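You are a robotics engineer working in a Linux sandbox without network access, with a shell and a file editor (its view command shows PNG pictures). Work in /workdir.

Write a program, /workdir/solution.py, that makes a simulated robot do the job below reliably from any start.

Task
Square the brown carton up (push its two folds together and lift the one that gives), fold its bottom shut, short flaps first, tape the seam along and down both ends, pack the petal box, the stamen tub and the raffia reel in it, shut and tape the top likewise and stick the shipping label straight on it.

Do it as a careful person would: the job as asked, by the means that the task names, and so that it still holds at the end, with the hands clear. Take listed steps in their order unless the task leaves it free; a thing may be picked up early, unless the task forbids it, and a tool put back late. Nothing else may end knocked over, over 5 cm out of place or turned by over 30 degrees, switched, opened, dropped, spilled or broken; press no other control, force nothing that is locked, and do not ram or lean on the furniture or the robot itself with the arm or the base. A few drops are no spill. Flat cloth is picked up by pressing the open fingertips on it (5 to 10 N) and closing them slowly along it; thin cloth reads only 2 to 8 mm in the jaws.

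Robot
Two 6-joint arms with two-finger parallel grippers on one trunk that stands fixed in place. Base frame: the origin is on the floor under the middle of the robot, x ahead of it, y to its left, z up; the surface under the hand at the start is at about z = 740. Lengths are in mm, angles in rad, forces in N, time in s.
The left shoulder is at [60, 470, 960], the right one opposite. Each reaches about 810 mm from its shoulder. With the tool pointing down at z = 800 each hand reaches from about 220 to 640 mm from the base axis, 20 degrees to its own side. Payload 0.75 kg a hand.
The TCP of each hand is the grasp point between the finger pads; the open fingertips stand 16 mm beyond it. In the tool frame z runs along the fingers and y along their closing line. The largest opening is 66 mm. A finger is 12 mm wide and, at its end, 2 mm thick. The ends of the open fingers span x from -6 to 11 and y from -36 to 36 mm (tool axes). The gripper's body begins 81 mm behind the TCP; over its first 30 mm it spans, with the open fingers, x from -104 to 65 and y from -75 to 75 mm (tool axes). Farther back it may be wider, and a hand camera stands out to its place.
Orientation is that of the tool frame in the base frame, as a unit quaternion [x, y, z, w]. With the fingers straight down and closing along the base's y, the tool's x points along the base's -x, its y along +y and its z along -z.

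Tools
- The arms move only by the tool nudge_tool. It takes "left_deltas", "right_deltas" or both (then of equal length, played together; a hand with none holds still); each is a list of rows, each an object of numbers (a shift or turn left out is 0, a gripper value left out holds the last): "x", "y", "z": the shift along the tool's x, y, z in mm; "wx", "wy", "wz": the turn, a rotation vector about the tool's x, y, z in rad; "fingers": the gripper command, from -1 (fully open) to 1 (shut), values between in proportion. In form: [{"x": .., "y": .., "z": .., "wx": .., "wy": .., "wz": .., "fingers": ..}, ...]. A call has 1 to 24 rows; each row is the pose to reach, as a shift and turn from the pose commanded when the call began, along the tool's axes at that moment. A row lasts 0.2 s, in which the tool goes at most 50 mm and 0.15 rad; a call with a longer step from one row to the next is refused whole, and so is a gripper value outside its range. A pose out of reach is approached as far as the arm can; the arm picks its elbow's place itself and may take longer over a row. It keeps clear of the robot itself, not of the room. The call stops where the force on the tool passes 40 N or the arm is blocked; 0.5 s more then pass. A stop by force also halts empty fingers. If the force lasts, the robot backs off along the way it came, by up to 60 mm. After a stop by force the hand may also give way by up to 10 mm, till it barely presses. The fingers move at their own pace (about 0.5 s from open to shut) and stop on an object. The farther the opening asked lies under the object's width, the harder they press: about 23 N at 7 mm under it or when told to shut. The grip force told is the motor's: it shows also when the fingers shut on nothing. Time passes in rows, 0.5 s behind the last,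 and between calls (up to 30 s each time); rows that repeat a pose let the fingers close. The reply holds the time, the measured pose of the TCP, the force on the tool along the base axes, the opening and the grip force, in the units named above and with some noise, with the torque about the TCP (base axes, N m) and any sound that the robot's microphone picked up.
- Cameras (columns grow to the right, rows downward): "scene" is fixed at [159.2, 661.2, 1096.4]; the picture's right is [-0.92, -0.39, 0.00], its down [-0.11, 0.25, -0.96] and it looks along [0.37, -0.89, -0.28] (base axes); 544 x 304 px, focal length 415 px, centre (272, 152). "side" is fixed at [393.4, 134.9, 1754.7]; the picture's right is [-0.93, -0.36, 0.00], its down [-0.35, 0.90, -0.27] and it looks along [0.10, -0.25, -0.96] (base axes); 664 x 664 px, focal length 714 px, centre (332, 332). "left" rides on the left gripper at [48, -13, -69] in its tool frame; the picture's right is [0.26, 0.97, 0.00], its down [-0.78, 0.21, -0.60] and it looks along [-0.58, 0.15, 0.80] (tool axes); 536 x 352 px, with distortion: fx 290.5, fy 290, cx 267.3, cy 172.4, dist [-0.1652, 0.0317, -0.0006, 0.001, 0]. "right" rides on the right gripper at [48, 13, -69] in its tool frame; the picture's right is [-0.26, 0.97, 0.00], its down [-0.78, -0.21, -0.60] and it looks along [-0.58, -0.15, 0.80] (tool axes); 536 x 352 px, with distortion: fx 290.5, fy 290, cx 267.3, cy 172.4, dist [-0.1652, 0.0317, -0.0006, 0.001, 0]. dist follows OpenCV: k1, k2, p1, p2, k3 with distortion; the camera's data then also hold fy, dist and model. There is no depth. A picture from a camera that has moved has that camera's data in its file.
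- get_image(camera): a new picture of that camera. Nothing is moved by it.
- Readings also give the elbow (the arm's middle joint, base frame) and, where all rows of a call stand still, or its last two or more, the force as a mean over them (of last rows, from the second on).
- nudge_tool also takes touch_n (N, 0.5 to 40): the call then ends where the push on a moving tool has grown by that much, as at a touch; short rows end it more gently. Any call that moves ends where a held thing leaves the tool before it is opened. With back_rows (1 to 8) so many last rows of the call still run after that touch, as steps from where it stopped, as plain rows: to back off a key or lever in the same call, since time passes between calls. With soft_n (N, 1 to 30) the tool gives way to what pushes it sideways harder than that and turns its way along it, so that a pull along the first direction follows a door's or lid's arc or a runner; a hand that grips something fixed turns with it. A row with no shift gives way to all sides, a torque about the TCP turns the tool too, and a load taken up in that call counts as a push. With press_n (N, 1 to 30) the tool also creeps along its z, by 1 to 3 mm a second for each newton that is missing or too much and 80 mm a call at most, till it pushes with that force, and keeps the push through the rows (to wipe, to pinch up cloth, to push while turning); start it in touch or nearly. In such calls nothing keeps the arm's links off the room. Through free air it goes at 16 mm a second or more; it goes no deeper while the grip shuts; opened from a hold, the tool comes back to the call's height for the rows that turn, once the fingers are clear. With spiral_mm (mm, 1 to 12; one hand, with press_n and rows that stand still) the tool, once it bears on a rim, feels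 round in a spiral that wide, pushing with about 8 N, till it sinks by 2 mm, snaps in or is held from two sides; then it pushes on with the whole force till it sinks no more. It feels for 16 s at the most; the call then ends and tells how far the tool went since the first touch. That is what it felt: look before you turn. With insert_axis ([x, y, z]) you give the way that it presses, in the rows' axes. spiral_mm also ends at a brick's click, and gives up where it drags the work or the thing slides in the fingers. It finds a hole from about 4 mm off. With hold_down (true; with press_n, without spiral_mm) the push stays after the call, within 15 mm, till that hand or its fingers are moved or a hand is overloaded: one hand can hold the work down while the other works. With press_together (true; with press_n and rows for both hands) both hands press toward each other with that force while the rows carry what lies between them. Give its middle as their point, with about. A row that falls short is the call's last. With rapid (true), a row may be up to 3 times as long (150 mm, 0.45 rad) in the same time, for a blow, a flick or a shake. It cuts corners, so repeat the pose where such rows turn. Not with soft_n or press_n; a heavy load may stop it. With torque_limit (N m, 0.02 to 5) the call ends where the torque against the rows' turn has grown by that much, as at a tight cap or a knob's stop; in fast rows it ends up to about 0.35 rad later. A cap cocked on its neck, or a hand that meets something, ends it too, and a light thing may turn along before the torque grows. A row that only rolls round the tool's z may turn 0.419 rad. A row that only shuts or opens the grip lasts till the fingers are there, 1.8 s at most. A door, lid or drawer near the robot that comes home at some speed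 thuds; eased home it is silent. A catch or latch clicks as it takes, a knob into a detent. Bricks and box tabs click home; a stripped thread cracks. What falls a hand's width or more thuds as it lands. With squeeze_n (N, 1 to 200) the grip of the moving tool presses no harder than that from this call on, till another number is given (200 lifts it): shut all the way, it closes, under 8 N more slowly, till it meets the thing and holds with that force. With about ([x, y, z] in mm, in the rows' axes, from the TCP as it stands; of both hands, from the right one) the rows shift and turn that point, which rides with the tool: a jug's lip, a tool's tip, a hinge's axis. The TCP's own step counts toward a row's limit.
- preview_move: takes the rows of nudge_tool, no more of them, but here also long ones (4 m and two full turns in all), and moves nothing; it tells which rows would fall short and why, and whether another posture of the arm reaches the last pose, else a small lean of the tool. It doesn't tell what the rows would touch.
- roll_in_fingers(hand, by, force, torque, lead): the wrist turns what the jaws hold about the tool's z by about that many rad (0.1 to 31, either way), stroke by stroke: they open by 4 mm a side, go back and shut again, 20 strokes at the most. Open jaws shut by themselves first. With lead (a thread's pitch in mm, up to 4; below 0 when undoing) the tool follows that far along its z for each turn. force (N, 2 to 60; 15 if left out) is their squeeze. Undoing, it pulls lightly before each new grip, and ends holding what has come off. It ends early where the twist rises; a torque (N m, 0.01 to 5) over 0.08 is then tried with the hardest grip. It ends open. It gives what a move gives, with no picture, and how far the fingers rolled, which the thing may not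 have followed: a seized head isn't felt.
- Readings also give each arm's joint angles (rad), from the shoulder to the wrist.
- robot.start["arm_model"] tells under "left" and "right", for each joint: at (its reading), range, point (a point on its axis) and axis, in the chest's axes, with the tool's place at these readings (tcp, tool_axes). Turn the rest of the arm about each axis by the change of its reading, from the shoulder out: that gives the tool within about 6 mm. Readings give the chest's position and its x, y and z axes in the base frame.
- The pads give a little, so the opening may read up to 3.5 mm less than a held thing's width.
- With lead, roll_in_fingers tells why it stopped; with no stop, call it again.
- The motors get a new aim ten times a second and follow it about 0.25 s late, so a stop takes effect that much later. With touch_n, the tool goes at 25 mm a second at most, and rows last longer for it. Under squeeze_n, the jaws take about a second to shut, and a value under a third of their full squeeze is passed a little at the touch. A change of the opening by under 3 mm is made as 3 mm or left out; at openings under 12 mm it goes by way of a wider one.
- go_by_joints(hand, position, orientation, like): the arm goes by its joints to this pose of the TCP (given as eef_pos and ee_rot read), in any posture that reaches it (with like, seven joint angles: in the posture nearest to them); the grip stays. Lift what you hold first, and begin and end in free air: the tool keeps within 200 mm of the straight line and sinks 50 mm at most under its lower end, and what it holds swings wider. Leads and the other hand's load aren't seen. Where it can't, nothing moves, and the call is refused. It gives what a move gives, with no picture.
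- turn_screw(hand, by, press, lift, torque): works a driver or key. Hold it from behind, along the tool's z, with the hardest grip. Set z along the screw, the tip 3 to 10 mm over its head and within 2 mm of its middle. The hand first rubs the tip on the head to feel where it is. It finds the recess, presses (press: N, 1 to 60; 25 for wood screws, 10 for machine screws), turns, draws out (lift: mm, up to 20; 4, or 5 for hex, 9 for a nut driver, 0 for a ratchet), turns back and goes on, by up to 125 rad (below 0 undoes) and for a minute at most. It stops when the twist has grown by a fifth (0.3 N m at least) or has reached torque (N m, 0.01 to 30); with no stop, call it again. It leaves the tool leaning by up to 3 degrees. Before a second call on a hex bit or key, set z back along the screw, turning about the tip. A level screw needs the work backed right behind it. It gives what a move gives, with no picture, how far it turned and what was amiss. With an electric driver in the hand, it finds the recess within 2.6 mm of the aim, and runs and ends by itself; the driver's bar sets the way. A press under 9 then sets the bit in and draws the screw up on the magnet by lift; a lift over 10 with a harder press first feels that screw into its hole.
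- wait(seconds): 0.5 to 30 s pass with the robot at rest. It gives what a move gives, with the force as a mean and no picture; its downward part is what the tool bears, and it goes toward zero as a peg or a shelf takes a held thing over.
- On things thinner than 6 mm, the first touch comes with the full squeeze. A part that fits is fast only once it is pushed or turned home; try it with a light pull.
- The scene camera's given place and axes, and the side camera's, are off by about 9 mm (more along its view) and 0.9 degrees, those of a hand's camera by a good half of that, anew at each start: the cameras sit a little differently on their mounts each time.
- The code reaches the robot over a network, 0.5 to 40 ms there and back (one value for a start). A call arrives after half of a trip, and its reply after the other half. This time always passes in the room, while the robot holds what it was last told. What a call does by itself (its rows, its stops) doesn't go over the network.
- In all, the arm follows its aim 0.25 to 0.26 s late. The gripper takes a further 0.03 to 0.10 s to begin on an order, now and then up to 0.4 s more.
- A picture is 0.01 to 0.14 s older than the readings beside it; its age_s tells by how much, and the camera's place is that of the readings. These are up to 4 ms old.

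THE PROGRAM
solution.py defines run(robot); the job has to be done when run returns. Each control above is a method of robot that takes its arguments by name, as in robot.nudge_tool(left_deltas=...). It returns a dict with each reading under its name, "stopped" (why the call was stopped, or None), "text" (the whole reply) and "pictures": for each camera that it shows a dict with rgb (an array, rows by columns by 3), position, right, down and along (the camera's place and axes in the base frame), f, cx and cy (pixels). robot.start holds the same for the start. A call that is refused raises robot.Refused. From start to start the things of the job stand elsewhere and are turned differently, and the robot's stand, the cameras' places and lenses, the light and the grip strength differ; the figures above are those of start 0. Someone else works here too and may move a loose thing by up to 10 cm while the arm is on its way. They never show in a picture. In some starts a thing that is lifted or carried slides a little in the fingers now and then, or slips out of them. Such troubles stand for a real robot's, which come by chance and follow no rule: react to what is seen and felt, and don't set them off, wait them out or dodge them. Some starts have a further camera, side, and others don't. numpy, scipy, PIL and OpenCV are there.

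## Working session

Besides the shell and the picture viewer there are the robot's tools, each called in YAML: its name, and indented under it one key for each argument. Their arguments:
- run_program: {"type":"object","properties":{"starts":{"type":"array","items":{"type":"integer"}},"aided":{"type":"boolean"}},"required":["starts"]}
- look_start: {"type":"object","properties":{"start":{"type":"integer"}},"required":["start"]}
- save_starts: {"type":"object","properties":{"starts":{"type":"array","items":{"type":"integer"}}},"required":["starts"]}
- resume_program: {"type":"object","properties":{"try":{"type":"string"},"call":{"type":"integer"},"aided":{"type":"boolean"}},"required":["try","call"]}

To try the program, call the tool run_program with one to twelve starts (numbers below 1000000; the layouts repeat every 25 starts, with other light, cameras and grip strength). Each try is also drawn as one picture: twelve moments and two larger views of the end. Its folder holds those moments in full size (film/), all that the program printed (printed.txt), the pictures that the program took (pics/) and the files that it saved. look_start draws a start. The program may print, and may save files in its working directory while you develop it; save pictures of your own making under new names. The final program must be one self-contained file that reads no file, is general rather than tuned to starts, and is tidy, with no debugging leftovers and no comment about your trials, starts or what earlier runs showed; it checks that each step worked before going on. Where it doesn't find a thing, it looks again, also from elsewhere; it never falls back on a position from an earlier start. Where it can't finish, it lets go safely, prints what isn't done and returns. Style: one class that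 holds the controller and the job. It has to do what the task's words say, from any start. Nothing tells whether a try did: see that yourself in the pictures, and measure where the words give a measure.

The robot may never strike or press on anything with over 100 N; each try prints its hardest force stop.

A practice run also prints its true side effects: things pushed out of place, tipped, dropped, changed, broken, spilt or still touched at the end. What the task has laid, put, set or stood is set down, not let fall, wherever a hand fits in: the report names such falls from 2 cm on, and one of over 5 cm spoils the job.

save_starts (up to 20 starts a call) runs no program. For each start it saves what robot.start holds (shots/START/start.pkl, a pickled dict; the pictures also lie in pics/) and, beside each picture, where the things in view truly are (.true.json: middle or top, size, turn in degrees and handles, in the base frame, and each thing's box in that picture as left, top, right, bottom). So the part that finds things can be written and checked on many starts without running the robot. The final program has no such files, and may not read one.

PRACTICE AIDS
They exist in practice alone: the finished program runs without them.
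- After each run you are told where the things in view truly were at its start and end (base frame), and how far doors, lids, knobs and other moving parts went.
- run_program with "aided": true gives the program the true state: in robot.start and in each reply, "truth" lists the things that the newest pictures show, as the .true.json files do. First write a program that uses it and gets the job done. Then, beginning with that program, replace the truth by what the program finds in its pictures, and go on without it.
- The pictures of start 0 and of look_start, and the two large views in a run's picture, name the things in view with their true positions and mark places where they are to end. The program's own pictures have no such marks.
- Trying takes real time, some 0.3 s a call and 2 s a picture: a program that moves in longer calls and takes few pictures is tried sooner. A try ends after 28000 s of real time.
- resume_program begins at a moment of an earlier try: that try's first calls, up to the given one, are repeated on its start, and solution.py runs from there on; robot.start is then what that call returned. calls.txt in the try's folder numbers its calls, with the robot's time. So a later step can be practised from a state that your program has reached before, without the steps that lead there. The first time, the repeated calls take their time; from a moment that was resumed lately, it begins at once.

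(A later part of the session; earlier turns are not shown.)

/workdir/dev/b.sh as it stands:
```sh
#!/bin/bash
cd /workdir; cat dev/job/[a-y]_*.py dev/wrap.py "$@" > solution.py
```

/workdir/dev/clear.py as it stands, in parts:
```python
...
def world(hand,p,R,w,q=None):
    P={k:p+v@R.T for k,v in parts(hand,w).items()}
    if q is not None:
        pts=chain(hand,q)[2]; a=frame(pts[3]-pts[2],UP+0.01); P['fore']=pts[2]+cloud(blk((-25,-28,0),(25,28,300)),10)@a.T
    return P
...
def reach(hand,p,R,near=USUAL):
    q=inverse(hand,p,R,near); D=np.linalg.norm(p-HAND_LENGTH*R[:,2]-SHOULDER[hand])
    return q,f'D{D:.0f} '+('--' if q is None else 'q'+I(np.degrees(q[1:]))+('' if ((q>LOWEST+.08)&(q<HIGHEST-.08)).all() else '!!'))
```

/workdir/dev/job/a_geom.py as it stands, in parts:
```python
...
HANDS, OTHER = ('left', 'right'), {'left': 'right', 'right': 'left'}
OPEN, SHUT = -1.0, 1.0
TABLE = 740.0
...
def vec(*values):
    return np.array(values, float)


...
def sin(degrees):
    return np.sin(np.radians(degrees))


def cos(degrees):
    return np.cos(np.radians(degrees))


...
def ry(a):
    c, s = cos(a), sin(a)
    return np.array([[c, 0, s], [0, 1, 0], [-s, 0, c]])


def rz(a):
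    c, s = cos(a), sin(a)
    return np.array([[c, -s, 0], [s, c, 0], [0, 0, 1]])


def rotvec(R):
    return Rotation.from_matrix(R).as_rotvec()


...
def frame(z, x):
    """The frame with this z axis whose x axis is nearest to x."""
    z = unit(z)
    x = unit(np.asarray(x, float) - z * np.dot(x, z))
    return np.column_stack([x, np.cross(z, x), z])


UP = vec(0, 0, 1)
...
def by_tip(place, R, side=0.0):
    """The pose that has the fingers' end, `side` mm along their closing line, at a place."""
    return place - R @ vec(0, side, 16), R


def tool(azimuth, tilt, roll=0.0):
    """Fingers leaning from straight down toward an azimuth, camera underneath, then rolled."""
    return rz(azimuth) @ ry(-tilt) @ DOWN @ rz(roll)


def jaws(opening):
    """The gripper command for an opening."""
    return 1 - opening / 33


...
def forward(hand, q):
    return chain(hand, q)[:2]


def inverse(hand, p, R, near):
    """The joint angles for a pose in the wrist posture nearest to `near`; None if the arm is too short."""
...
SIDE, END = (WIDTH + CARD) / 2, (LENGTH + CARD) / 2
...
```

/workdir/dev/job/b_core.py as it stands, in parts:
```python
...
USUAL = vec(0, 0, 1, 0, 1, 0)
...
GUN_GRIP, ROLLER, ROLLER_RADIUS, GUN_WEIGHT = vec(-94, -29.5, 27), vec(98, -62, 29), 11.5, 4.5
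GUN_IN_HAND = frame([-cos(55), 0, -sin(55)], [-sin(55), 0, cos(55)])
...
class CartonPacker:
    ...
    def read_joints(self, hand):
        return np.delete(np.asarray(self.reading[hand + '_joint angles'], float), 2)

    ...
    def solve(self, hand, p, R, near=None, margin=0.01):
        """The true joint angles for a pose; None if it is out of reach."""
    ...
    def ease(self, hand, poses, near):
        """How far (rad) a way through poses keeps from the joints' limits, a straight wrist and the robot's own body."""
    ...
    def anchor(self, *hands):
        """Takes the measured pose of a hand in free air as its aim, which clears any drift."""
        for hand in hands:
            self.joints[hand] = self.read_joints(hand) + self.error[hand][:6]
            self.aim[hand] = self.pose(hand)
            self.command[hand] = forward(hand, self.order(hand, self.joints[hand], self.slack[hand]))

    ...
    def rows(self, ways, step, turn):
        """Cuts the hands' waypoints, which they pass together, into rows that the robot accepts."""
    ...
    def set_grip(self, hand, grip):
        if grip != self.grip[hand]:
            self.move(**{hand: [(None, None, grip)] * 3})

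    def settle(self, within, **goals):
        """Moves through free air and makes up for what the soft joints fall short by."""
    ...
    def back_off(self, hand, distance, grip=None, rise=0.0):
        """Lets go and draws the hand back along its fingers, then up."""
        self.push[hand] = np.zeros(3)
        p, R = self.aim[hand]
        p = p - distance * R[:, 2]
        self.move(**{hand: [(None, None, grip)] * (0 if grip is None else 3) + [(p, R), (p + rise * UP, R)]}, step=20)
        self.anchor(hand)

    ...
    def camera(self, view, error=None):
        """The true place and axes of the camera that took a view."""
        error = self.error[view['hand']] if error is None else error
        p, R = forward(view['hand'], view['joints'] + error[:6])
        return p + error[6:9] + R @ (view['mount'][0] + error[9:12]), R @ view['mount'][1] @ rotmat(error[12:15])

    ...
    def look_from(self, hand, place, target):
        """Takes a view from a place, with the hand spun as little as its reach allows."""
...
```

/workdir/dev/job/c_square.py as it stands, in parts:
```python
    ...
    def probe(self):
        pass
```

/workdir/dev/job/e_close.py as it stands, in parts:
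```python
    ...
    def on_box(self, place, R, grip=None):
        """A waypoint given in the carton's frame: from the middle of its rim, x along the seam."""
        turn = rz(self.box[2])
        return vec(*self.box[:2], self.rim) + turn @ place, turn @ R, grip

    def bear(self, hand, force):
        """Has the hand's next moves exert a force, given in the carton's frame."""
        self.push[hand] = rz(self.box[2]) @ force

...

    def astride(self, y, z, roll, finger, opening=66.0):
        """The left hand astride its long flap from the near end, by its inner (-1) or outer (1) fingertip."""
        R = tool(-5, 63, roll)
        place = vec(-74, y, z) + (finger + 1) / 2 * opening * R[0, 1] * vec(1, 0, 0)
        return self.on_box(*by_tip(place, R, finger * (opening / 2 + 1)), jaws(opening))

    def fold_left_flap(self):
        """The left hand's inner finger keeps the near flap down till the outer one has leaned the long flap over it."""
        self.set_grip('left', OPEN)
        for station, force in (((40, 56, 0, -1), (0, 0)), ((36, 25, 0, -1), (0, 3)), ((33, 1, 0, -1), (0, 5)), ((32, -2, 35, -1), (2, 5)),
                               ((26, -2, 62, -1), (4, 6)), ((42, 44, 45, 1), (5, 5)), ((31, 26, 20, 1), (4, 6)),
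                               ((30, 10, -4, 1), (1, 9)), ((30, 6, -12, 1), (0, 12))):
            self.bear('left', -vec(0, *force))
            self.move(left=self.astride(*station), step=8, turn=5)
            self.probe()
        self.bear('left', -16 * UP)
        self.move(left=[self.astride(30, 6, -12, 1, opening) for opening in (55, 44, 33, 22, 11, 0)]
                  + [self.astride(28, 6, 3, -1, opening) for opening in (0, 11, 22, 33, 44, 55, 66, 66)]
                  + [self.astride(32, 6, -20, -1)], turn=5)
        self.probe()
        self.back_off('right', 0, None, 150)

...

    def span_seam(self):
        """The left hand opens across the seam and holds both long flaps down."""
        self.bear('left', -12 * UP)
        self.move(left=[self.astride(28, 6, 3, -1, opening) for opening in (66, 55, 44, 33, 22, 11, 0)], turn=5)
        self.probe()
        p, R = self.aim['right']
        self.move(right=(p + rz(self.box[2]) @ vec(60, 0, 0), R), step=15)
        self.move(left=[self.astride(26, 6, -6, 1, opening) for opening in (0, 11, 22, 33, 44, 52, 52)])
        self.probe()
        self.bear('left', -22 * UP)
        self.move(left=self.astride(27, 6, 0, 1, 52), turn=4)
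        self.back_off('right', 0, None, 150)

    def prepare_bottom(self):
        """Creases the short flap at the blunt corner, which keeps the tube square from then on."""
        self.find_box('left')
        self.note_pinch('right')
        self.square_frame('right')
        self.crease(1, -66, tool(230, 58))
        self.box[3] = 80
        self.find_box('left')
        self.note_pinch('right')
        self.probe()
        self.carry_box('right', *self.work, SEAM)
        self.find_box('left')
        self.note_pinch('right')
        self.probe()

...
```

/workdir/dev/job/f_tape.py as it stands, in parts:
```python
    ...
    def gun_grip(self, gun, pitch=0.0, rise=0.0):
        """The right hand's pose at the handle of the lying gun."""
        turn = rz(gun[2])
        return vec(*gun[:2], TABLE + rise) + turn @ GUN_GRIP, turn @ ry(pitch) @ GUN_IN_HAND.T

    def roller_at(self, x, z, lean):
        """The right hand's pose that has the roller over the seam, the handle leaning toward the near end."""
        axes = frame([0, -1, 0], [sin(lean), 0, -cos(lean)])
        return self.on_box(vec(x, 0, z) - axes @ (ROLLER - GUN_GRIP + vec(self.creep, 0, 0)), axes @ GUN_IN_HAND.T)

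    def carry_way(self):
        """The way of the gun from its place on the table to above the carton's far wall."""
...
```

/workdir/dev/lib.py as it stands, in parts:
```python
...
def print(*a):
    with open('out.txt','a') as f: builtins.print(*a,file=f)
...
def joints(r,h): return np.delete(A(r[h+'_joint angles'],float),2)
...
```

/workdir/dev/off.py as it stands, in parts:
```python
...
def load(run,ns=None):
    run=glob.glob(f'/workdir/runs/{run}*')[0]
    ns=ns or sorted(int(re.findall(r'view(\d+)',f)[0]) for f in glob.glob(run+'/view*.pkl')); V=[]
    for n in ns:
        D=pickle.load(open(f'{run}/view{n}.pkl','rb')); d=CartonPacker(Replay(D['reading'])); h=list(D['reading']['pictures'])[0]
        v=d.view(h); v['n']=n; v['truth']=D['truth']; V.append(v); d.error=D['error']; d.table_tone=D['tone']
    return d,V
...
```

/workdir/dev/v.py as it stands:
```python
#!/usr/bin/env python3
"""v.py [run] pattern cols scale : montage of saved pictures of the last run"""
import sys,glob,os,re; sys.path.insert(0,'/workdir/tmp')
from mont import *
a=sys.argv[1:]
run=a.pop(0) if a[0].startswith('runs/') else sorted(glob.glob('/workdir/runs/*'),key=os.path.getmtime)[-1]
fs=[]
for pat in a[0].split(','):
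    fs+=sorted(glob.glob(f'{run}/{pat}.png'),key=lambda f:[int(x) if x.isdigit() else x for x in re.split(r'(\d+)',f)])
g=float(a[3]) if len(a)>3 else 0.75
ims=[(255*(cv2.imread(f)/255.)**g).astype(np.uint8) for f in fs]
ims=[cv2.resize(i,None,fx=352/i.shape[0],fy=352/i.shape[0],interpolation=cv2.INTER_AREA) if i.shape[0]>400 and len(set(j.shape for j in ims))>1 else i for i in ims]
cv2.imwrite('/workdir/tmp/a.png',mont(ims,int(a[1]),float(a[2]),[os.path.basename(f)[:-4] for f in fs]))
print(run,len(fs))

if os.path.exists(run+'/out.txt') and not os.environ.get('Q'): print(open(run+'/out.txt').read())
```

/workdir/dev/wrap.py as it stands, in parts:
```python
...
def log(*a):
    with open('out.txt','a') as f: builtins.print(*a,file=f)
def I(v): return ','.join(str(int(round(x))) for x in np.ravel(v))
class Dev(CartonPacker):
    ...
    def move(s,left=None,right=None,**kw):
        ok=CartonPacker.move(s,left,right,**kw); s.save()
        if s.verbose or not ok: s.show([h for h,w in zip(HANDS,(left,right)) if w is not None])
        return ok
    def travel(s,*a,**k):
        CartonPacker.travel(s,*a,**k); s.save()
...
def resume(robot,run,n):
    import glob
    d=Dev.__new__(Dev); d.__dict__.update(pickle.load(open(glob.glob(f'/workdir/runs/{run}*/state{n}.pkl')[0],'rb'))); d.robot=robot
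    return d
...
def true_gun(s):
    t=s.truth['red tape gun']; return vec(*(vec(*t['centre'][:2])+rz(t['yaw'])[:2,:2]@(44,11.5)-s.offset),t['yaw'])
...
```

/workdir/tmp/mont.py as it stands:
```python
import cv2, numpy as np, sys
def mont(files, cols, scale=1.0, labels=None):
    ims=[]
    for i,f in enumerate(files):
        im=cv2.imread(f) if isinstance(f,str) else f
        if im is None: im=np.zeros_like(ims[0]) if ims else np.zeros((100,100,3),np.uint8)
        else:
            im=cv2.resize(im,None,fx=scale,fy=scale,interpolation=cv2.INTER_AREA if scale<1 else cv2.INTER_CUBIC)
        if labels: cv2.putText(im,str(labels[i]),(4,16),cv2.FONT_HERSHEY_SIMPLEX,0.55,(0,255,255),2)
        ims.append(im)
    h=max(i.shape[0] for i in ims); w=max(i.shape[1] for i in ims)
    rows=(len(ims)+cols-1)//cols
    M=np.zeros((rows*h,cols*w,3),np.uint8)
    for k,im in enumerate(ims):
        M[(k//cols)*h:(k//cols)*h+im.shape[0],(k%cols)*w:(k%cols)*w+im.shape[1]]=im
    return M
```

```bash
cd /workdir; cat > tmp/t5.py <<'E'
exec(open('/workdir/dev/clear.py').read())
d=resume(None,'069_start9',286); d.creep=0; d.error={h:np.zeros(15) for h in HANDS}
d.gun=vec(589.5,-471.6,9)
for w in [d.gun_grip(d.gun)]+d.carry_way(): print(I(w[0]),reach('right',*w[:2])[1],'|',reach('right',*w[:2],vec(0,0,1,2,-1,0))[1])
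for rim in (927.4,843.3):
  for bx in (410,490):
    d.rim=rim; d.box[:3]=bx,-140,-20; print(rim,bx)
    q=USUAL
    for x,z,l in ((END+40,-55,5),(END+13,-55,10),(END,13,20),(60,13,30),(-60,13,45),(-END,13,45),(-END-13,-55,45),(-END-90,-55,45),(-END-50,40,45)):
        p,R,_=d.roller_at(x,z,l); q,t=reach('right',p,R,q); W=world('right',p,R,22,q)
        print('  ',round(x),z,l,I(p),'wrist',I(p-200*R[:,2]),t,'low',{k:I(v[v[:,2].argmin()]) for k,v in W.items() if k in('brk','rail')})
E
python3 tmp/t5.py; python3 -c "
import pickle;L=pickle.load(open('/workdir/tmp/layouts.pkl','rb'));print(type(L), L[0] if not isinstance(L,dict) else list(L.items())[0])" | cut -c1-900
```

```text
501,-515,767 D335 q28,124,-64,-13,47 | D335 q28,124,116,13,-133
501,-515,837 D374 q18,115,16,26,-31 | D374 q18,115,16,26,-31
501,-515,957 D485 q18,85,0,77,-15 | D485 q18,85,180,-77,165!!
511,-477,1162 D641 -- | D641 --
539,-361,1162 D630 -- | D630 --
579,-200,1162 D564 q24,54,44,67,112 | D564 q24,54,44,67,112
927.4 410
   162 -55 5 577,-199,1067 wrist 512,-349,1181 D517 q23,74,52,55,102 low {'rail': '478,-247,1085', 'brk': '518,-311,1026'}
   135 -55 10 536,-184,1067 wrist 461,-331,1180 D479 q14,87,52,46,98 low {'rail': '436,-231,1079', 'brk': '480,-297,1025'}
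   122 13 20 492,-168,1132 wrist 399,-308,1240 D469 q3,90,41,41,105 low {'rail': '391,-215,1130', 'brk': '443,-284,1088'}
   60 13 30 403,-135,1123 wrist 293,-270,1222 D404 q-9,108,22,23,119 low {'rail': '304,-183,1107', 'brk': '361,-254,1079'}
   -60 13 45 248,-79,1099 wrist 116,-205,1180 D349 q-14,121,109,-33,33 low {'rail': '155,-129,1064', 'brk': '217,-202,1057'}
   -122 13 45 190,-58,1099 wrist 58,-184,1180 D361 q-11,118,107,-44,39 low {'rail': '97,-108,1064', 'brk': '159,-181,1057'}
   -135 -55 45 178,-53,1031 wrist 46,-180,1112 D328 q-5,126,94,-44,59 low {'rail': '85,-104,996', 'brk': '147,-176,989'}
   -212 -55 45 106,-27,1031 wrist -27,-153,1112 D362 q1,118,100,-55,59 low {'rail': '12,-77,996', 'brk': '74,-150,989'}
   -172 40 45 143,-41,1126 wrist 11,-167,1207 D394 q-9,110,112,-54,36 low {'rail': '50,-91,1091', 'brk': '112,-163,1084'}
927.4 490
   162 -55 5 657,-199,1067 wrist 592,-349,1181 D589 q43,39,46,66,113 low {'rail': '558,-247,1085', 'brk': '598,-311,1026'}
   135 -55 10 616,-184,1067 wrist 541,-331,1180 D547 q30,62,48,54,104 low {'rail': '516,-231,1079', 'brk': '560,-297,1025'}
   122 13 20 572,-168,1132 wrist 479,-308,1240 D529 q18,69,41,49,105 low {'rail': '471,-215,1130', 'brk': '523,-284,1088'}
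   60 13 30 483,-135,1123 wrist 373,-270,1222 D455 q3,94,34,29,105 low {'rail': '384,-183,1107', 'brk': '441,-254,1079'}
   -60 13 45 328,-79,1099 wrist 196,-205,1180 D370 q-9,116,115,-19,21 low {'rail': '235,-129,1064', 'brk': '297,-202,1057'}
   -122 13 45 270,-58,1099 wrist 138,-184,1180 D369 q-10,116,109,-30,31 low {'rail': '177,-108,1064', 'brk': '239,-181,1057'}
   -135 -55 45 258,-53,1031 wrist 126,-180,1112 D335 q-4,124,86,-30,59 low {'rail': '165,-104,996', 'brk': '227,-176,989'}
   -212 -55 45 186,-27,1031 wrist 53,-153,1112 D352 q-1,120,94,-42,58 low {'rail': '92,-77,996', 'brk': '154,-150,989'}
   -172 40 45 223,-41,1126 wrist 91,-167,1207 D392 q-9,110,114,-40,28 low {'rail': '130,-91,1091', 'brk': '192,-163,1084'}
843.3 410
   162 -55 5 577,-199,982 wrist 512,-349,1097 D488 q26,84,61,47,87 low {'rail': '478,-247,1001', 'brk': '518,-311,942'}
   135 -55 10 536,-184,983 wrist 461,-331,1096 D446 q19,96,66,39,79 low {'rail': '436,-231,994', 'brk': '480,-297,941'}
   122 13 20 492,-168,1048 wrist 399,-308,1156 D424 q6,102,57,31,85 low {'rail': '391,-215,1046', 'brk': '443,-284,1004'}
   60 13 30 403,-135,1039 wrist 293,-270,1138 D356 q-5,119,59,10,82 low {'rail': '304,-183,1023', 'brk': '361,-254,995'}
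   -60 13 45 248,-79,1015 wrist 116,-205,1096 D303 q-7,131,80,-32,66 low {'rail': '155,-129,980', 'brk': '217,-202,973'}
   -122 13 45 190,-58,1015 wrist 58,-184,1096 D317 q-4,128,89,-42,64 low {'rail': '97,-108,980', 'brk': '159,-181,973'}
   -135 -55 45 178,-53,947 wrist 46,-180,1028 D299 q6,132,76,-45,84 low {'rail': '85,-104,912', 'brk': '147,-176,905'}
   -212 -55 45 106,-27,947 wrist -27,-153,1028 D335 q12,124,88,-54,79 low {'rail': '12,-77,912', 'brk': '74,-150,905'}
   -172 40 45 143,-41,1042 wrist 11,-167,1123 D348 q-3,121,99,-50,56 low {'rail': '50,-91,1007', 'brk': '112,-163,1000'}
843.3 490
   162 -55 5 657,-199,982 wrist 592,-349,1097 D563 q43,55,53,56,99 low {'rail': '558,-247,1001', 'brk': '598,-311,942'}
   135 -55 10 616,-184,983 wrist 541,-331,1096 D519 q33,73,57,46,89 low {'rail': '516,-231,994', 'brk': '560,-297,941'}
   122 13 20 572,-168,1048 wrist 479,-308,1156 D490 q20,83,53,38,89 low {'rail': '471,-215,1046', 'brk': '523,-284,1004'}
   60 13 30 483,-135,1039 wrist 373,-270,1138 D413 q7,105,61,18,76 low {'rail': '384,-183,1023', 'brk': '441,-254,995'}
   -60 13 45 328,-79,1015 wrist 196,-205,1096 D328 q-2,126,65,-19,74 low {'rail': '235,-129,980', 'brk': '297,-202,973'}
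   -122 13 45 270,-58,1015 wrist 138,-184,1096 D326 q-2,126,78,-29,66 low {'rail': '177,-108,980', 'brk': '239,-181,973'}
   -135 -55 45 258,-53,947 wrist 126,-180,1028 D306 q7,131,60,-36,90 low {'rail': '165,-104,912', 'brk': '227,-176,905'}
   -212 -55 45 186,-27,947 wrist 53,-153,1028 D324 q10,127,76,-44,82 low {'rail': '92,-77,912', 'brk': '154,-150,905'}
   -172 40 45 223,-41,1042 wrist 91,-167,1123 D346 q-4,122,93,-36,54 low {'rail': '130,-91,1007', 'brk': '192,-163,1000'}
<class 'dict'> (0, {'brown carton': {'name': 'brown carton', 'centre': [514.0, -193.0, 742.0], 'size': [240.0, 101.0, 4.0], 'yaw': -102.0, 'tilt': 0, 'foot_top_z': [740.0, 743.0]}, 'petal box': {'name': 'petal box', 'centre': [454.0, 122.0, 760.0], 'size': [120.0, 52.0, 40.0], 'yaw': -87.0, 'tilt': 0, 'foot_top_z': [740.0, 780.0], 'box': [180, 95, 279, 155]}, 'brown carton inside': {'name': 'brown carton inside', 'top': [471.0, -183.0, 828.0], 'size': [228.0, 158.0], 'yaw': -102.0}, 'stamen tub': {'name': 'stamen tub', 'centre': [497.0, 229.0, 769.0], 'size': [53.0, 53.0, 58.0], 'yaw': -86.0, 'tilt': 0, 'foot_top_z': [740.0, 798.0], 'box': [281, 145, 322, 197]}, 'raffia reel': {'name': 'raffia reel', 'centre': [535.0, 112.0, 765.0], 'size': [48.0, 48.0, 51.0], 'yaw': -92.0, 'tilt': 0, 'foot_top_z': [740.0, 791.0], 'box': [193, 153, 232, 202]}, 'shipping label': {'name': 'shipping label',
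```

```bash
cd /workdir; cat > dev/job/f_tape.py <<'E'

    # ------------------------------------------------------------ taping

    def gun_grip(self, pitch=0.0, rise=0.0):
        """The right hand's pose at the handle of the gun where it lies."""
        turn = rz(self.gun[2])
        return vec(*self.gun[:2], TABLE + rise) + turn @ GUN_GRIP, turn @ ry(pitch) @ GUN_IN_HAND.T

    def roller_at(self, x, z, lean):
        """The right hand's pose that has the roller in the seam's plane, the handle leaning toward the near end."""
        axes = frame([0, -1, 0], [sin(lean), 0, -cos(lean)])
        return self.on_box(vec(x, 0, z) - axes @ (ROLLER - GUN_GRIP + vec(self.creep, 0, 0)), axes @ GUN_IN_HAND.T)

    def carry_way(self):
        """The way of the gun from its place on the table to above the carton's far wall; its handle stays on the camera."""
        def hanging(place, share, pitch):
            return place, rz(self.gun[2] + share * (self.box[2] - 90 - self.gun[2])) @ ry(pitch) @ GUN_IN_HAND.T

        return [self.gun_grip(12, 70), self.gun_grip(35, 190), hanging(vec(440, -450, 1030), 0.45, 50),
                hanging(vec(500, -340, 1090), 0.9, 68), self.roller_at(END + 40, 15, 10)]

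    def along_seam(self, stations, z):
        """Joint angles that run the roller along the top, its lean chosen so that the wrist passes straight through its dead point."""
        leans = np.arange(16, 62, 1.5)
        cost, ways, before = np.where(leans < 30, 0.0, np.inf), [[] for _ in leans], None
        for x in stations:
            solved = [self.solve('right', *self.roller_at(x, z, lean)[:2], vec(0, 0, 1, 1.3, 0, 1.3), 0.05) for lean in leans]
            here = np.array([np.full(6, 99.0) if q is None else q for q in solved])
            steps = cost[:, None] + ((here - (here if before is None else before)[:, None]) ** 2).sum(2)
            cost = steps.min(0) + 2e-5 * (leans - 45) ** 2 + np.where(here[:, 0] < 99, 0, np.inf)
            ways, before = [ways[k] + [q] for k, q in zip(steps.argmin(0), here)], here
        return ways[np.where(leans > 42, cost, np.inf).argmin()]

    def take_gun(self):
        p, R = self.gun_grip(8)
        self.travel('right', p + 110 * UP, R)
        self.settle(2, right=(p + 45 * UP, R, OPEN))
        self.move(right=(p, R), step=15)
        self.set_grip('right', SHUT)
        self.creep = 0.0
        self.push['right'] = GUN_WEIGHT * UP
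E
cat > tmp/t5.py <<'E'
exec(open('/workdir/dev/clear.py').read())
d=resume(None,'069_start9',286); d.creep=0; d.error={h:np.zeros(15) for h in HANDS}
L=pickle.load(open('/workdir/tmp/layouts.pkl','rb'))
def lean(q):
    gx=(forward('right',q)[1]@GUN_IN_HAND)[:,0]@rz(d.box[2]); return np.degrees(np.arctan2(gx[0],-gx[2]))
for rim in (927.4,843.3):
  for bx in (410,490):
    d.rim=rim; d.box[:3]=bx,-140,-20; print(rim,bx)
    W=d.along_seam(np.linspace(END,-END,17),13)
    print('  ',' '.join(f'{lean(q):.0f}:{I(np.degrees(q[3:]))}' for q in W))
G=[]
for k,l in L.items():
    xc=l['brown carton']['centre'][0]; t=l.get('red tape gun')
    if not t: G.append((k,None)); continue
    d.gun=vec(*(vec(*t['centre'][:2])+rz(t['yaw'])[:2,:2]@(44,11.5)),t['yaw']); d.box[0]=np.clip(xc-20,410,490); o=[]
    for d.rim in (927.4,843.3):
        for pitch in (8,20):
            o.append(round(d.ease('right',[d.gun_grip(pitch,110),d.gun_grip(pitch),d.gun_grip(pitch+4,70)]+d.carry_way()[1:],USUAL),2))
    print(k,I(d.gun),o,reach('right',*d.gun_grip(8))[1],reach('right',*d.gun_grip(20))[1])
print(G)
E
python3 tmp/t5.py
```

```text
927.4 410
   57:54,-11,68 58:58,-16,64 58:64,-18,60 58:68,-21,57 58:72,-23,54 58:75,-26,52 58:78,-29,51 58:80,-32,50 56:85,-33,47 55:89,-34,45 54:93,-36,43 52:96,-37,42 50:99,-38,40 49:102,-40,40 48:104,-41,39 46:106,-42,39 44:108,-44,38
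927.4 490
   37:40,25,91 44:40,13,87 53:38,-2,84 57:46,-9,75 58:51,-13,70 58:57,-15,65 58:62,-17,61 58:67,-19,57 58:70,-22,55 58:73,-24,53 58:76,-27,51 58:79,-29,50 58:81,-32,49 58:83,-34,48 57:87,-35,46 57:88,-38,46 56:89,-41,46
843.3 410
   32:71,15,63 34:76,11,59 35:84,7,51 35:86,5,51 36:87,3,51 35:92,0,47 35:88,-2,52 36:90,-5,52 35:91,-8,52 35:92,-10,53 35:93,-13,53 36:94,-16,54 37:91,-21,58 38:90,-26,60 40:90,-30,61 41:90,-35,62 43:90,-39,63
843.3 490
   31:62,24,72 31:62,22,72 31:63,20,72 31:63,19,73 31:63,17,74 31:62,15,75 31:61,13,77 33:61,9,77 34:60,5,78 37:58,-1,80 40:61,-8,77 41:65,-12,73 43:68,-17,72 43:72,-19,69 43:75,-21,67 43:78,-24,66 43:81,-26,65
3 604,-558,0 [np.float64(0.16), np.float64(0.16), np.float64(0.22), np.float64(0.5)] D379 q30,114,40,13,-55 D415 q33,105,9,29,-24
5 561,-619,-14 [np.float64(0.1), np.float64(0.41), np.float64(0.1), np.float64(0.41)] D343 q27,122,43,6,-51 D381 q28,113,5,23,-13
10 554,-508,0 [np.float64(0.1), np.float64(0.36), np.float64(0.1), np.float64(0.36)] D317 q24,128,76,6,-86 D355 q25,120,8,20,-18
21 509,-545,10 [np.float64(0.28), np.float64(0.38), np.float64(0.28), np.float64(0.38)] D305 q23,131,75,16,-108 D337 q23,124,22,22,-52
22 504,-408,0 [np.float64(0.06), np.float64(0.24), np.float64(0.06), np.float64(0.24)] D262 q19,140,30,-7,-24 D300 q19,132,-7,14,13
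[(0, None), (1, None), (2, None), (4, None), (6, None), (7, None), (8, None), (9, None), (11, None), (12, None), (13, None), (14, None), (15, None), (16, None), (17, None), (18, None), (19, None), (20, None), (23, None), (24, None)]
```

```bash
cd /workdir; python3 - <<'E'
s=open('dev/job/e_close.py').read()
a=s.index("    def astride"); b=s.index("    def fold_left_flap")
s=s[:a]+'''    def astride(self, y, z, roll, finger, opening=66.0, x=-74.0, azimuth=-5.0):
        """The left hand astride its long flap from the near end, by its inner (-1) or outer (1) fingertip."""
        R = tool(azimuth, 63, roll)
        place = vec(x, y, z) + (finger + 1) / 2 * opening * R[0, 1] * vec(1, 0, 0)
        return self.on_box(*by_tip(place, R, finger * (opening / 2 + 1)), jaws(opening))

'''+s[b:]
a=s.index("    def span_seam"); b=s.index("    def prepare_bottom")
s=s[:a]+'''    def span_seam(self):
        """The left hand opens aslant across the seam and holds both long flaps down."""
        self.bear('left', -12 * UP)
        self.move(left=[self.astride(26, 6, 3, -1, opening) for opening in (66, 55, 44, 33, 22, 11, 0)], turn=5)
        p, R = self.aim['right']
        self.move(right=(p + rz(self.box[2]) @ vec(60, 0, 0), R), left=self.astride(24, 6, -5, 1, 0, -45, -48), step=15, turn=5)
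        self.probe()
        self.move(left=[self.astride(24, 6, -5, 1, opening, -45 - opening * sin(48), -48) for opening in (11, 22, 33, 44, 55, 66, 66)])
        self.probe()
        self.bear('left', -22 * UP)
        self.move(left=self.astride(24, 6, 0, 1, 66, -94, -48), turn=4)
        self.back_off('right', 0, None, 150)

'''+s[b:]
open('dev/job/e_close.py','w').write(s)
s=open('dev/job/f_tape.py').read()
a=s.index("    def along_seam")
s=s[:a]+'''    def along_seam(self, stations):
        """Joint angles that take the roller through stations, its lean chosen so that the wrist passes straight through its dead point."""
        leans = np.arange(10, 62, 1.5)
        cost, ways, before = np.where(leans < 11, 0.0, np.inf), [[] for _ in leans], None
        for x, z in stations:
            solved = [self.solve('right', *self.roller_at(x, z, lean)[:2], vec(0, 0, 1, 1.3, 0, 1.3), 0.05) for lean in leans]
            here = np.array([np.full(6, 99.0) if q is None else q for q in solved])
            steps = cost[:, None] + (((here - before[:, None]) ** 2).sum(2) if before is not None else 9e9 * (1 - np.eye(len(leans))))
            cost = steps.min(0) + 2e-5 * (leans - 45) ** 2 + np.where(here[:, 0] < 99, 0, np.inf)
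            ways, before = [ways[k] + [q] for k, q in zip(steps.argmin(0), here)], here
        return ways[np.where(leans > 42, cost, np.inf).argmin()]

    def take_gun(self):
        p, R = self.gun_grip(22)
        self.travel('right', p + 110 * UP, R)
        self.settle(2, right=(p + 45 * UP, R, OPEN))
        self.move(right=(p, R), step=15)
        self.set_grip('right', SHUT)
        self.creep = 0.0
        self.push['right'] = GUN_WEIGHT * UP
'''
s=s.replace("[self.gun_grip(12, 70), self.gun_grip(35, 190)","[self.gun_grip(24, 90), self.gun_grip(38, 190)")
open('dev/job/f_tape.py','w').write(s)
E
cat > dev/f4.py <<'E'
def main(robot):
    d=resume(robot,'069_start9',286)
    d.span_seam(); d.probe()
    d.set_grip('right',OPEN)
    d.gun=true_gun(d)
    for pl in ((-130,0,330),(-150,-80,230)): d.look_from('right',vec(*d.gun[:2],TABLE)+pl,vec(*d.gun[:2],TABLE)+(-40,0,30))
    d.gun=true_gun(d); d.take_gun(); d.gprobe()
    for w in d.carry_way(): d.move(right=w,step=30); d.gprobe('scene')
    d.anchor('right')
    d.move(right=d.roller_at(END+35,-55,10),step=20); d.gprobe()
E
dev/b.sh dev/f4.py; python3 dev/mock.py 069_start9 286 | tail -9
```

```text
mock ok
```

resume_program:
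  try: "069_start9"
  call: 286
  aided: true

```text
start 9: the program ran to its end; ended at 308 s after 33 calls; force stops 0; side effects: carton front bottom is still touched; tape gun is still touched; tape gun does not stay where it was left; picture: runs/070_start9/film.png
truly, at the start (base frame, mm): brown carton middle [433.0, -36.0, 742.0], turned -104.0 degrees; petal box middle [319.0, 286.0, 760.0], turned -106.0 degrees; brown carton inside top [390.0, -25.0, 828.0], turned -104.0 degrees; stamen tub middle [453.0, 343.0, 769.0], turned -90.0 degrees; raffia reel middle [442.0, 235.0, 765.0], turned -84.0 degrees; shipping label middle [560.0, 308.0, 815.0], turned -118.0 degrees; brown carton left bottom flap middle [354.0, 19.0, 749.0], turned to 0.0 degrees (shut 90.0, open 0.0); brown carton front bottom flap middle [342.0, -14.0, 742.0], turned to 0.0 degrees (shut 90.0, open 0.0); brown carton left wall middle [441.0, -2.0, 749.0], turned to 2.0 degrees (shut 90.0, open 0.0); brown carton back bottom flap middle [302.0, -179.0, 752.0], turned to 0.0 degrees (shut 90.0, open 0.0); brown carton back wall middle [393.0, -201.0, 752.0], turned to 178.0 degrees (shut 90.0, open 0.0); brown carton left top flap middle [529.0, -23.0, 749.0], turned to 0.0 degrees (shut 90.0, open 0.0); brown carton front top flap middle [524.0, -58.0, 742.0], turned to 0.0 degrees (shut 90.0, open 0.0); brown carton back top flap middle [484.0, -223.0, 752.0], turned to 0.0 degrees (shut 90.0, open 0.0); label feeder middle [583.0, 296.0, 777.0], turned -118.0 degrees; carton leaflet middle [776.0, -47.0, 873.0], turned -77.0 degrees
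truly, at the end (base frame, mm): brown carton middle [476.0, -70.0, 876.0], turned 166.0 degrees; petal box middle [319.0, 286.0, 760.0], turned -106.0 degrees; brown carton inside top [455.0, -154.0, 921.0], turned 166.0 degrees; stamen tub middle [453.0, 343.0, 769.0], turned -90.0 degrees; raffia reel middle [442.0, 235.0, 765.0], turned -84.0 degrees; shipping label middle [560.0, 308.0, 815.0], turned -118.0 degrees; brown carton right bottom flap middle [382.0, -134.0, 923.0], turned to 90.0 degrees (shut 90.0, open 0.0); brown carton right wall middle [340.0, -126.0, 876.0], turned to 92.1 degrees (shut 90.0, open 0.0); red tape gun middle [588.0, -243.0, 1038.0], turned -79.0 degrees; brown carton front bottom flap middle [465.0, -112.0, 927.0], turned to 90.3 degrees (shut 90.0, open 0.0); brown carton back bottom flap middle [449.0, -206.0, 953.0], turned to 52.6 degrees (shut 90.0, open 0.0); brown carton right top flap middle [340.0, -126.0, 786.0], turned to 0.4 degrees (shut 90.0, open 0.0); brown carton left bottom flap middle [534.0, -175.0, 923.0], turned to 90.0 degrees (shut 90.0, open 0.0); brown carton back wall middle [441.0, -240.0, 876.0], turned to 87.9 degrees (shut 90.0, open 0.0); brown carton left wall middle [576.0, -184.0, 876.0], turned to 92.1 degrees (shut 90.0, open 0.0); brown carton front top flap middle [475.0, -70.0, 783.0], turned to 0.6 degrees (shut 90.0, open 0.0)
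truly, parts that move: brown carton left bottom flap turns from 90 (shut) to 0 (open) degrees: 0 at the start, 0 to 93.8 on the way, 90 at the end; brown carton front bottom flap turns from 90 (shut) to 0 (open) degrees: 0 at the start, 0 to 90.3 on the way, 90.3 at the end; brown carton left wall turns from 90 (shut) to 0 (open) degrees: 2 at the start, 2 to 92.1 on the way, 92.1 at the end; brown carton back bottom flap turns from 90 (shut) to 0 (open) degrees: 0 at the start, -5.8 to 90.3 on the way, 52.6 at the end; brown carton back wall turns from 90 (shut) to 0 (open) degrees: 178 at the start, 87.8 to 178 on the way, 87.9 at the end; brown carton left top flap turns from 90 (shut) to 0 (open) degrees: 0 at the start, -0.3 to 0 on the way, -0.3 at the end; brown carton front top flap turns from 90 (shut) to 0 (open) degrees: 0 at the start, -0.7 to 5.5 on the way, 0.6 at the end; brown carton back top flap turns from 90 (shut) to 0 (open) degrees: 0 at the start, -3.3 to 0 on the way, -3.3 at the end
```

```bash
cd /workdir; python3 dev/v.py 'p*' 4 0.7 | tail -30
```

```text
/workdir/runs/070_start9 10
  TEXT 288 ["left hand out of reach, approached as far as the arm can: row 8 (row 8: the arm can't take that pose from this posture; short by 9.0 mm and 0.087 rad)"]
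[288] l p=374,-102,945 e=0,0,0 F=1,-1,9 r p=398,-180,948 e=0,0,0 F=-17,-1,15 
[289] l p=374,-102,945 e=0,0,0 F=1,-1,9 r p=398,-180,948 e=0,0,0 F=-17,-1,15 w 92 B 90 90 90 90 T 2 ? -0 0 (476,-69,876 166 90)
  TEXT 290 ["left hand out of reach, approached as far as the arm can: row 1 (row 1: the arm can't take that pose from this posture; short by 10.0 mm and 0.087 rad"]
[290] l p=373,-102,945 e=0,0,0 F=-1,0,8 
[291] l p=373,-102,945 e=0,0,0 F=-1,0,8 r p=398,-180,949 e=0,0,0 F=-16,-2,14 w 92 B 90 90 90 90 T 2 ? -0 0 (476,-69,876 166 90)
  TEXT 292 ["left hand out of reach, approached as far as the arm can: row 2 (row 2: the arm can't take that pose from this posture; short by 16.0 mm and 0.087 rad"]
[292] l p=361,-108,945 e=0,0,0 F=-1,3,18 
[294] l p=360,-108,944 e=-1,0,-1 F=0,2,20 r p=411,-185,1088 e=0,0,0 F=-1,0,-5 w 92 B 90 53 90 90 T 2 -1 -0 0 (476,-68,876 166 90)
[307] l p=360,-108,944 e=-1,0,-1 F=0,3,20 r p=500,-518,766 e=-1,-2,-1 F=-2,0,6 w=22.3 t=298 gun h=5,-8,-15 tw=4 pv=-22 roller=370,-260,-158  2 -1 ? 0 (476,-68,876 166 90)
[309] l p=359,-109,944 e=-2,-1,-1 F=0,3,20 r p=498,-516,852 e=-3,-1,-5 F=0,-1,-9 w=21.8 t=300 gun h=9,-7,0 tw=0 pv=0 roller=361,-278,-159  2 -1 ? 0 (476,-68,876 166 90)
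[311] l p=359,-109,944 e=-2,-1,-1 F=0,3,20 r p=500,-516,957 e=-1,-1,0 F=-9,0,-6 w=21.8 t=301 gun h=10,-8,-2 tw=-0 pv=1 roller=342,-292,-96  2 -1 ? 0 (476,-68,876 166 90)
[313] l p=359,-109,944 e=-2,-1,-1 F=-1,3,19 r p=440,-450,1026 e=0,0,-4 F=8,0,-2 w=21.8 t=303 gun h=16,-11,5 tw=0 pv=1 roller=208,-377,-59  2 -1 ? 0 (476,-68,876 166 90)
[315] l p=359,-109,944 e=-2,-1,-1 F=-1,3,19 r p=500,-341,1085 e=0,-1,-5 F=1,0,-6 w=21.8 t=305 gun h=19,-5,15 tw=0 pv=1 roller=112,-251,-34  2 -1 ? 0 (476,-68,876 166 90)
[317] l p=359,-109,944 e=-2,-1,-1 F=-1,3,18 r p=576,-204,1138 e=2,-5,1 F=-11,-6,-7 w=22.0 t=307 gun h=10,-3,5 tw=0 pv=-18 roller=164,-84,18  6 -3 ? 0 (477,-62,876 166 90)
[319] l p=359,-109,944 e=-2,-1,-1 F=0,2,20 r p=570,-196,1080 e=0,1,12 F=5,-1,2 w=22.3 t=308 gun h=10,-4,-3 tw=6 pv=-29 roller=182,-109,-21  1 -3 ? 0 (476,-70,876 166 90)
```

View /workdir/tmp/a.png

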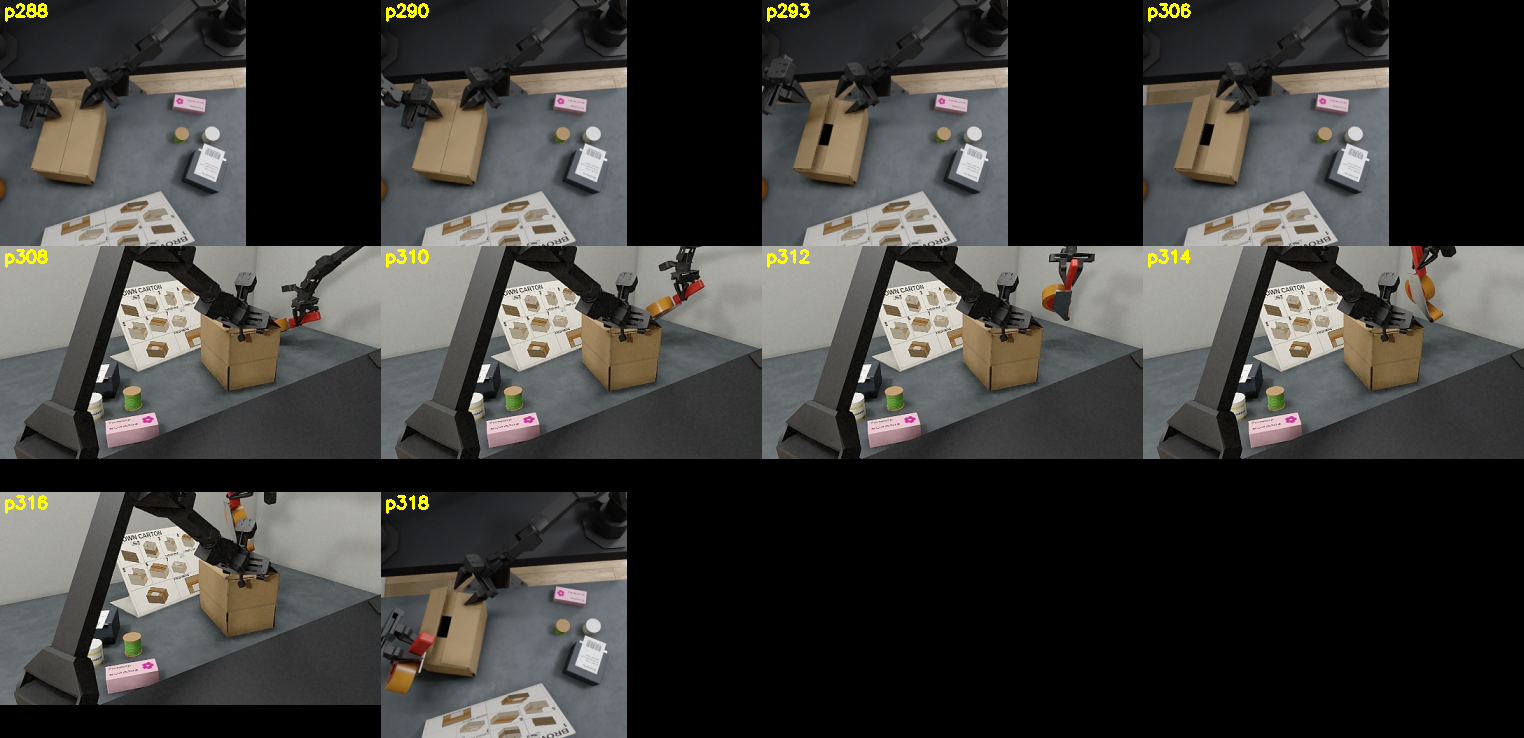

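```bash
cd /workdir; cat > tmp/t6.py <<'E'
exec(open('/workdir/dev/clear.py').read())
d=resume(None,'070_start9',287)
print(I(np.degrees(d.joints['left'])))
for r in d.rows({'left':[d.astride(24,6,-5,1,0,-45,-48)]},15,5): print(I(np.degrees(r['left']['joints'])),'|',I(np.degrees(inverse('left',*r['left']['command'],r['left']['joints']))))
for n in (288,290,292):
    d=resume(None,'070_start9',n); print(n,I(np.degrees(d.read_joints('left'))))
for rim in (927.4,843.3):
  for bx in (410,490):
    d.rim=rim; d.box[:3]=bx,-140,-20
    for tilt in (45,55,63,70):
        print(rim,bx,tilt,[reach('left',*d.on_box(*by_tip(vec(-70,0,6),tool(az,tilt)))[:2],vec(0,0,1,-1.5,1,1.5))[1].split('q')[-1].split(',',2)[-1] for az in (-5,-20,-35,-50,-65)])
E
python3 tmp/t6.py
```

```text
77,41,72,-73,49,95
75,39,76,-76,43,96 | 76,37,77,-77,41,93
73,37,79,-78,36,96 | 74,36,80,-80,35,94
71,35,82,-82,29,97 | 72,34,83,-83,28,94
69,34,84,-85,23,98 | 70,33,85,-87,21,96
67,34,85,-90,16,100 | 68,32,86,-92,14,98
64,33,86,-98,9,106 | 66,32,87,-100,8,103
62,33,86,-131,3,136 | 63,33,86,-133,1,134
60,34,85,-69,-5,71 | 61,34,85,-71,-6,68
288 63,32,86,-106,1,106
290 63,32,86,-107,1,107
292 64,32,86,-109,0,103
927.4 410 45 ['-41,54,67', '-35,40,51', '-17,29,24', '12,28,-16', '-148,-37,133']
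927.4 410 55 ['-59,49,83', '-59,31,76', '-45,14,52', '-146,-12,141', '-121,-27,107']
927.4 410 63 ['-74,48,97', '-85,30,101', '-107,12,113', '-61,-8,57', '-92,-26,78']
927.4 410 70 ['-86,49,109', '-104,33,120', '-140,20,147', '-27,-18,23', '-70,-30,56']
927.4 490 45 ['-35,55,54', '-25,41,36', '-5,34,7', '18,37,-25', '-148,-48,132']
927.4 490 55 ['-53,45,71', '-47,27,58', '-13,15,15', '-142,-21,134', '-128,-37,113']
927.4 490 63 ['-70,41,88', '-77,23,88', '-75,4,77', '-100,-15,93', '-107,-34,92']
927.4 490 70 ['-86,42,103', '-105,25,116', '-159,12,161', '-60,-18,53', '-88,-35,73']
843.3 410 45 ['-48,46,77', '-46,31,65', '-28,18,35', '-161,-16,156', '-136,-28,120']
843.3 410 55 ['-68,44,96', '-79,27,97', '-96,10,104', '-75,-7,70', '-99,-23,82']
843.3 410 63 ['-83,46,111', '-103,30,122', '-141,19,149', '-26,-17,21', '-71,-27,54']
843.3 410 70 ['-95,49,122', '-118,37,137', '-153,29,161', '-17,-28,12', '-55,-35,39']
843.3 490 45 ['-41,45,64', '-33,31,46', '-8,22,10', '-155,-26,146', '-141,-39,122']
843.3 490 55 ['-63,39,85', '-67,21,80', '-40,5,42', '-114,-14,106', '-115,-32,96']
843.3 490 63 ['-82,39,103', '-102,23,115', '-158,10,160', '-63,-16,54', '-91,-32,73']
843.3 490 70 ['-96,42,117', '-123,29,136', '-168,21,171!!', '-41,-25,32', '-74,-36,57']
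```

```bash
cd /workdir; cat > dev/f4.py <<'E'
def main(robot):
    d=resume(robot,'070_start9',317)
    d.anchor('right')
    def pre(name,way,step=35,turn=7):
        rows=d.rows({'right':way},step,turn); p0,R0=d.command['right']
        D=[dict(zip(('x','y','z','wx','wy','wz'),map(float,(*(r['right']['command'][0]-p0)@R0,*rotvec(R0.T@r['right']['command'][1]))))) for r in rows]
        log(name,len(D),' '.join(I(np.degrees(inverse('right',*r['right']['command'],r['right']['joints'])[3:])) for r in rows))
        log('   ',robot.preview_move(right_deltas=D[:24])['text'][:600])
    q=d.joints['right'].copy(); log(I(np.degrees(q)))
    a=q.copy(); a[4]=-0.5; a[1]-=0.4; a[2]+=0.4; pre('straight',[a],60)
    a=a.copy(); a[3]+=0.7; a[5]-=0.7; pre('slanted',[a],60)
    for bx in (410,450,490):
        d.box[0]=bx
        pre(f'dp{bx}',d.along_seam([(END+8,20)]*4+[(x,13) for x in np.linspace(END,-END,9)]),50,8)
E
dev/b.sh dev/f4.py
```

```text
(no output)
```

resume_program:
  try: "070_start9"
  call: 317
  aided: true

```text
start 9: the program ran to its end; ended at 307 s after 5 calls; force stops 0; side effects: carton front bottom is still touched; tape gun is still touched; picture: runs/071_start9/film.png
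truly, at the start (base frame, mm): brown carton middle [433.0, -36.0, 742.0], turned -104.0 degrees; petal box middle [319.0, 286.0, 760.0], turned -106.0 degrees; brown carton inside top [390.0, -25.0, 828.0], turned -104.0 degrees; stamen tub middle [453.0, 343.0, 769.0], turned -90.0 degrees; raffia reel middle [442.0, 235.0, 765.0], turned -84.0 degrees; shipping label middle [560.0, 308.0, 815.0], turned -118.0 degrees; brown carton left bottom flap middle [354.0, 19.0, 749.0], turned to 0.0 degrees (shut 90.0, open 0.0); brown carton front bottom flap middle [342.0, -14.0, 742.0], turned to 0.0 degrees (shut 90.0, open 0.0); brown carton left wall middle [441.0, -2.0, 749.0], turned to 2.0 degrees (shut 90.0, open 0.0); brown carton back bottom flap middle [302.0, -179.0, 752.0], turned to 0.0 degrees (shut 90.0, open 0.0); brown carton back wall middle [393.0, -201.0, 752.0], turned to 178.0 degrees (shut 90.0, open 0.0); brown carton left top flap middle [529.0, -23.0, 749.0], turned to 0.0 degrees (shut 90.0, open 0.0); brown carton front top flap middle [524.0, -58.0, 742.0], turned to 0.0 degrees (shut 90.0, open 0.0); brown carton back top flap middle [484.0, -223.0, 752.0], turned to 0.0 degrees (shut 90.0, open 0.0); label feeder middle [583.0, 296.0, 777.0], turned -118.0 degrees; carton leaflet middle [776.0, -47.0, 873.0], turned -77.0 degrees
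truly, at the end (base frame, mm): brown carton middle [477.0, -62.0, 876.0], turned 166.0 degrees; petal box middle [319.0, 286.0, 760.0], turned -106.0 degrees; brown carton inside top [457.0, -146.0, 921.0], turned 166.0 degrees; stamen tub middle [453.0, 343.0, 769.0], turned -90.0 degrees; raffia reel middle [442.0, 235.0, 765.0], turned -84.0 degrees; shipping label middle [560.0, 308.0, 815.0], turned -118.0 degrees; brown carton right bottom flap middle [384.0, -127.0, 923.0], turned to 90.0 degrees (shut 90.0, open 0.0); brown carton right wall middle [341.0, -119.0, 876.0], turned to 92.1 degrees (shut 90.0, open 0.0); red tape gun middle [592.0, -242.0, 1087.0], turned -79.0 degrees; brown carton front bottom flap middle [467.0, -104.0, 927.0], turned to 90.3 degrees (shut 90.0, open 0.0); brown carton back bottom flap middle [450.0, -199.0, 953.0], turned to 52.7 degrees (shut 90.0, open 0.0); brown carton right top flap middle [342.0, -119.0, 786.0], turned to 0.4 degrees (shut 90.0, open 0.0); brown carton back wall middle [442.0, -232.0, 876.0], turned to 87.9 degrees (shut 90.0, open 0.0); brown carton left bottom flap middle [536.0, -168.0, 923.0], turned to 90.0 degrees (shut 90.0, open 0.0); brown carton front top flap middle [476.0, -67.0, 782.0], turned to 5.6 degrees (shut 90.0, open 0.0); brown carton back top flap middle [442.0, -235.0, 783.0], turned to -3.3 degrees (shut 90.0, open 0.0)
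truly, parts that move: brown carton left bottom flap turns from 90 (shut) to 0 (open) degrees: 0 at the start, 0 to 90 on the way, 90 at the end; brown carton front bottom flap turns from 90 (shut) to 0 (open) degrees: 0 at the start, 0 to 90.3 on the way, 90.3 at the end; brown carton left wall turns from 90 (shut) to 0 (open) degrees: 2 at the start, 2 to 92.1 on the way, 92.1 at the end; brown carton back bottom flap turns from 90 (shut) to 0 (open) degrees: 0 at the start, 0 to 90.3 on the way, 52.7 at the end; brown carton back wall turns from 90 (shut) to 0 (open) degrees: 178 at the start, 87.8 to 178 on the way, 87.9 at the end; brown carton left top flap turns from 90 (shut) to 0 (open) degrees: 0 at the start, -0.3 to 0 on the way, -0.3 at the end; brown carton front top flap turns from 90 (shut) to 0 (open) degrees: 0 at the start, -0.2 to 5.6 on the way, 5.6 at the end; brown carton back top flap turns from 90 (shut) to 0 (open) degrees: 0 at the start, -3.3 to 0 on the way, -3.3 at the end
```

```bash
cd /workdir; cat runs/071*/out.txt
```

```text
15,21,63,46,62,107
straight 12 41,56,107 41,48,107 41,40,107 41,33,107 41,25,107 41,18,107 41,10,107 41,2,107 41,-5,107 40,-13,107 40,-20,107 40,-28,107
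    every row is in reach
slanted 13 43,60,105 45,56,103 48,48,100 51,41,97 55,33,93 58,25,90 61,18,87 64,10,83 67,3,80 71,-5,77 74,-12,73 77,-20,70 80,-27,66
    every row is in reach
dp410 26 42,61,107 42,59,106 41,55,104 40,51,101 40,46,99 39,42,96 39,37,94 39,33,91 40,26,88 40,20,84 44,15,78 48,9,72 50,5,70 52,1,67 55,-4,64 58,-8,61 61,-13,58 64,-17,56 67,-21,54 70,-24,52 73,-27,51 77,-29,49 80,-32,47 86,-36,45 90,-41,44 95,-43,43
    every row is in reach
dp450 23 40,63,109 40,58,105 40,53,102 40,49,98 39,44,95 40,38,91 41,32,86 43,27,82 46,22,77 46,16,75 47,10,73 49,3,70 52,-3,67 55,-8,63 59,-12,60 62,-16,58 65,-20,56 68,-23,54 72,-26,52 74,-29,50 76,-32,49 82,-36,47 87,-40,46
    every row is in reach
dp490 26 40,65,109 40,67,111 39,69,113 39,66,111 39,63,108 38,60,106 39,56,102 39,51,99 39,46,95 40,41,91 41,36,87 43,31,83 44,26,81 44,22,79 45,16,77 45,10,75 48,3,71 50,-3,68 54,-7,65 57,-12,61 60,-15,59 63,-19,57 67,-22,55 70,-24,52 75,-30,50 81,-34,47
    right hand would fall short: row 18 (row 18: the arm can't take that pose from this posture; short by 12.0 mm and 0.035 rad; another posture of the arm reaches the last pose)
```

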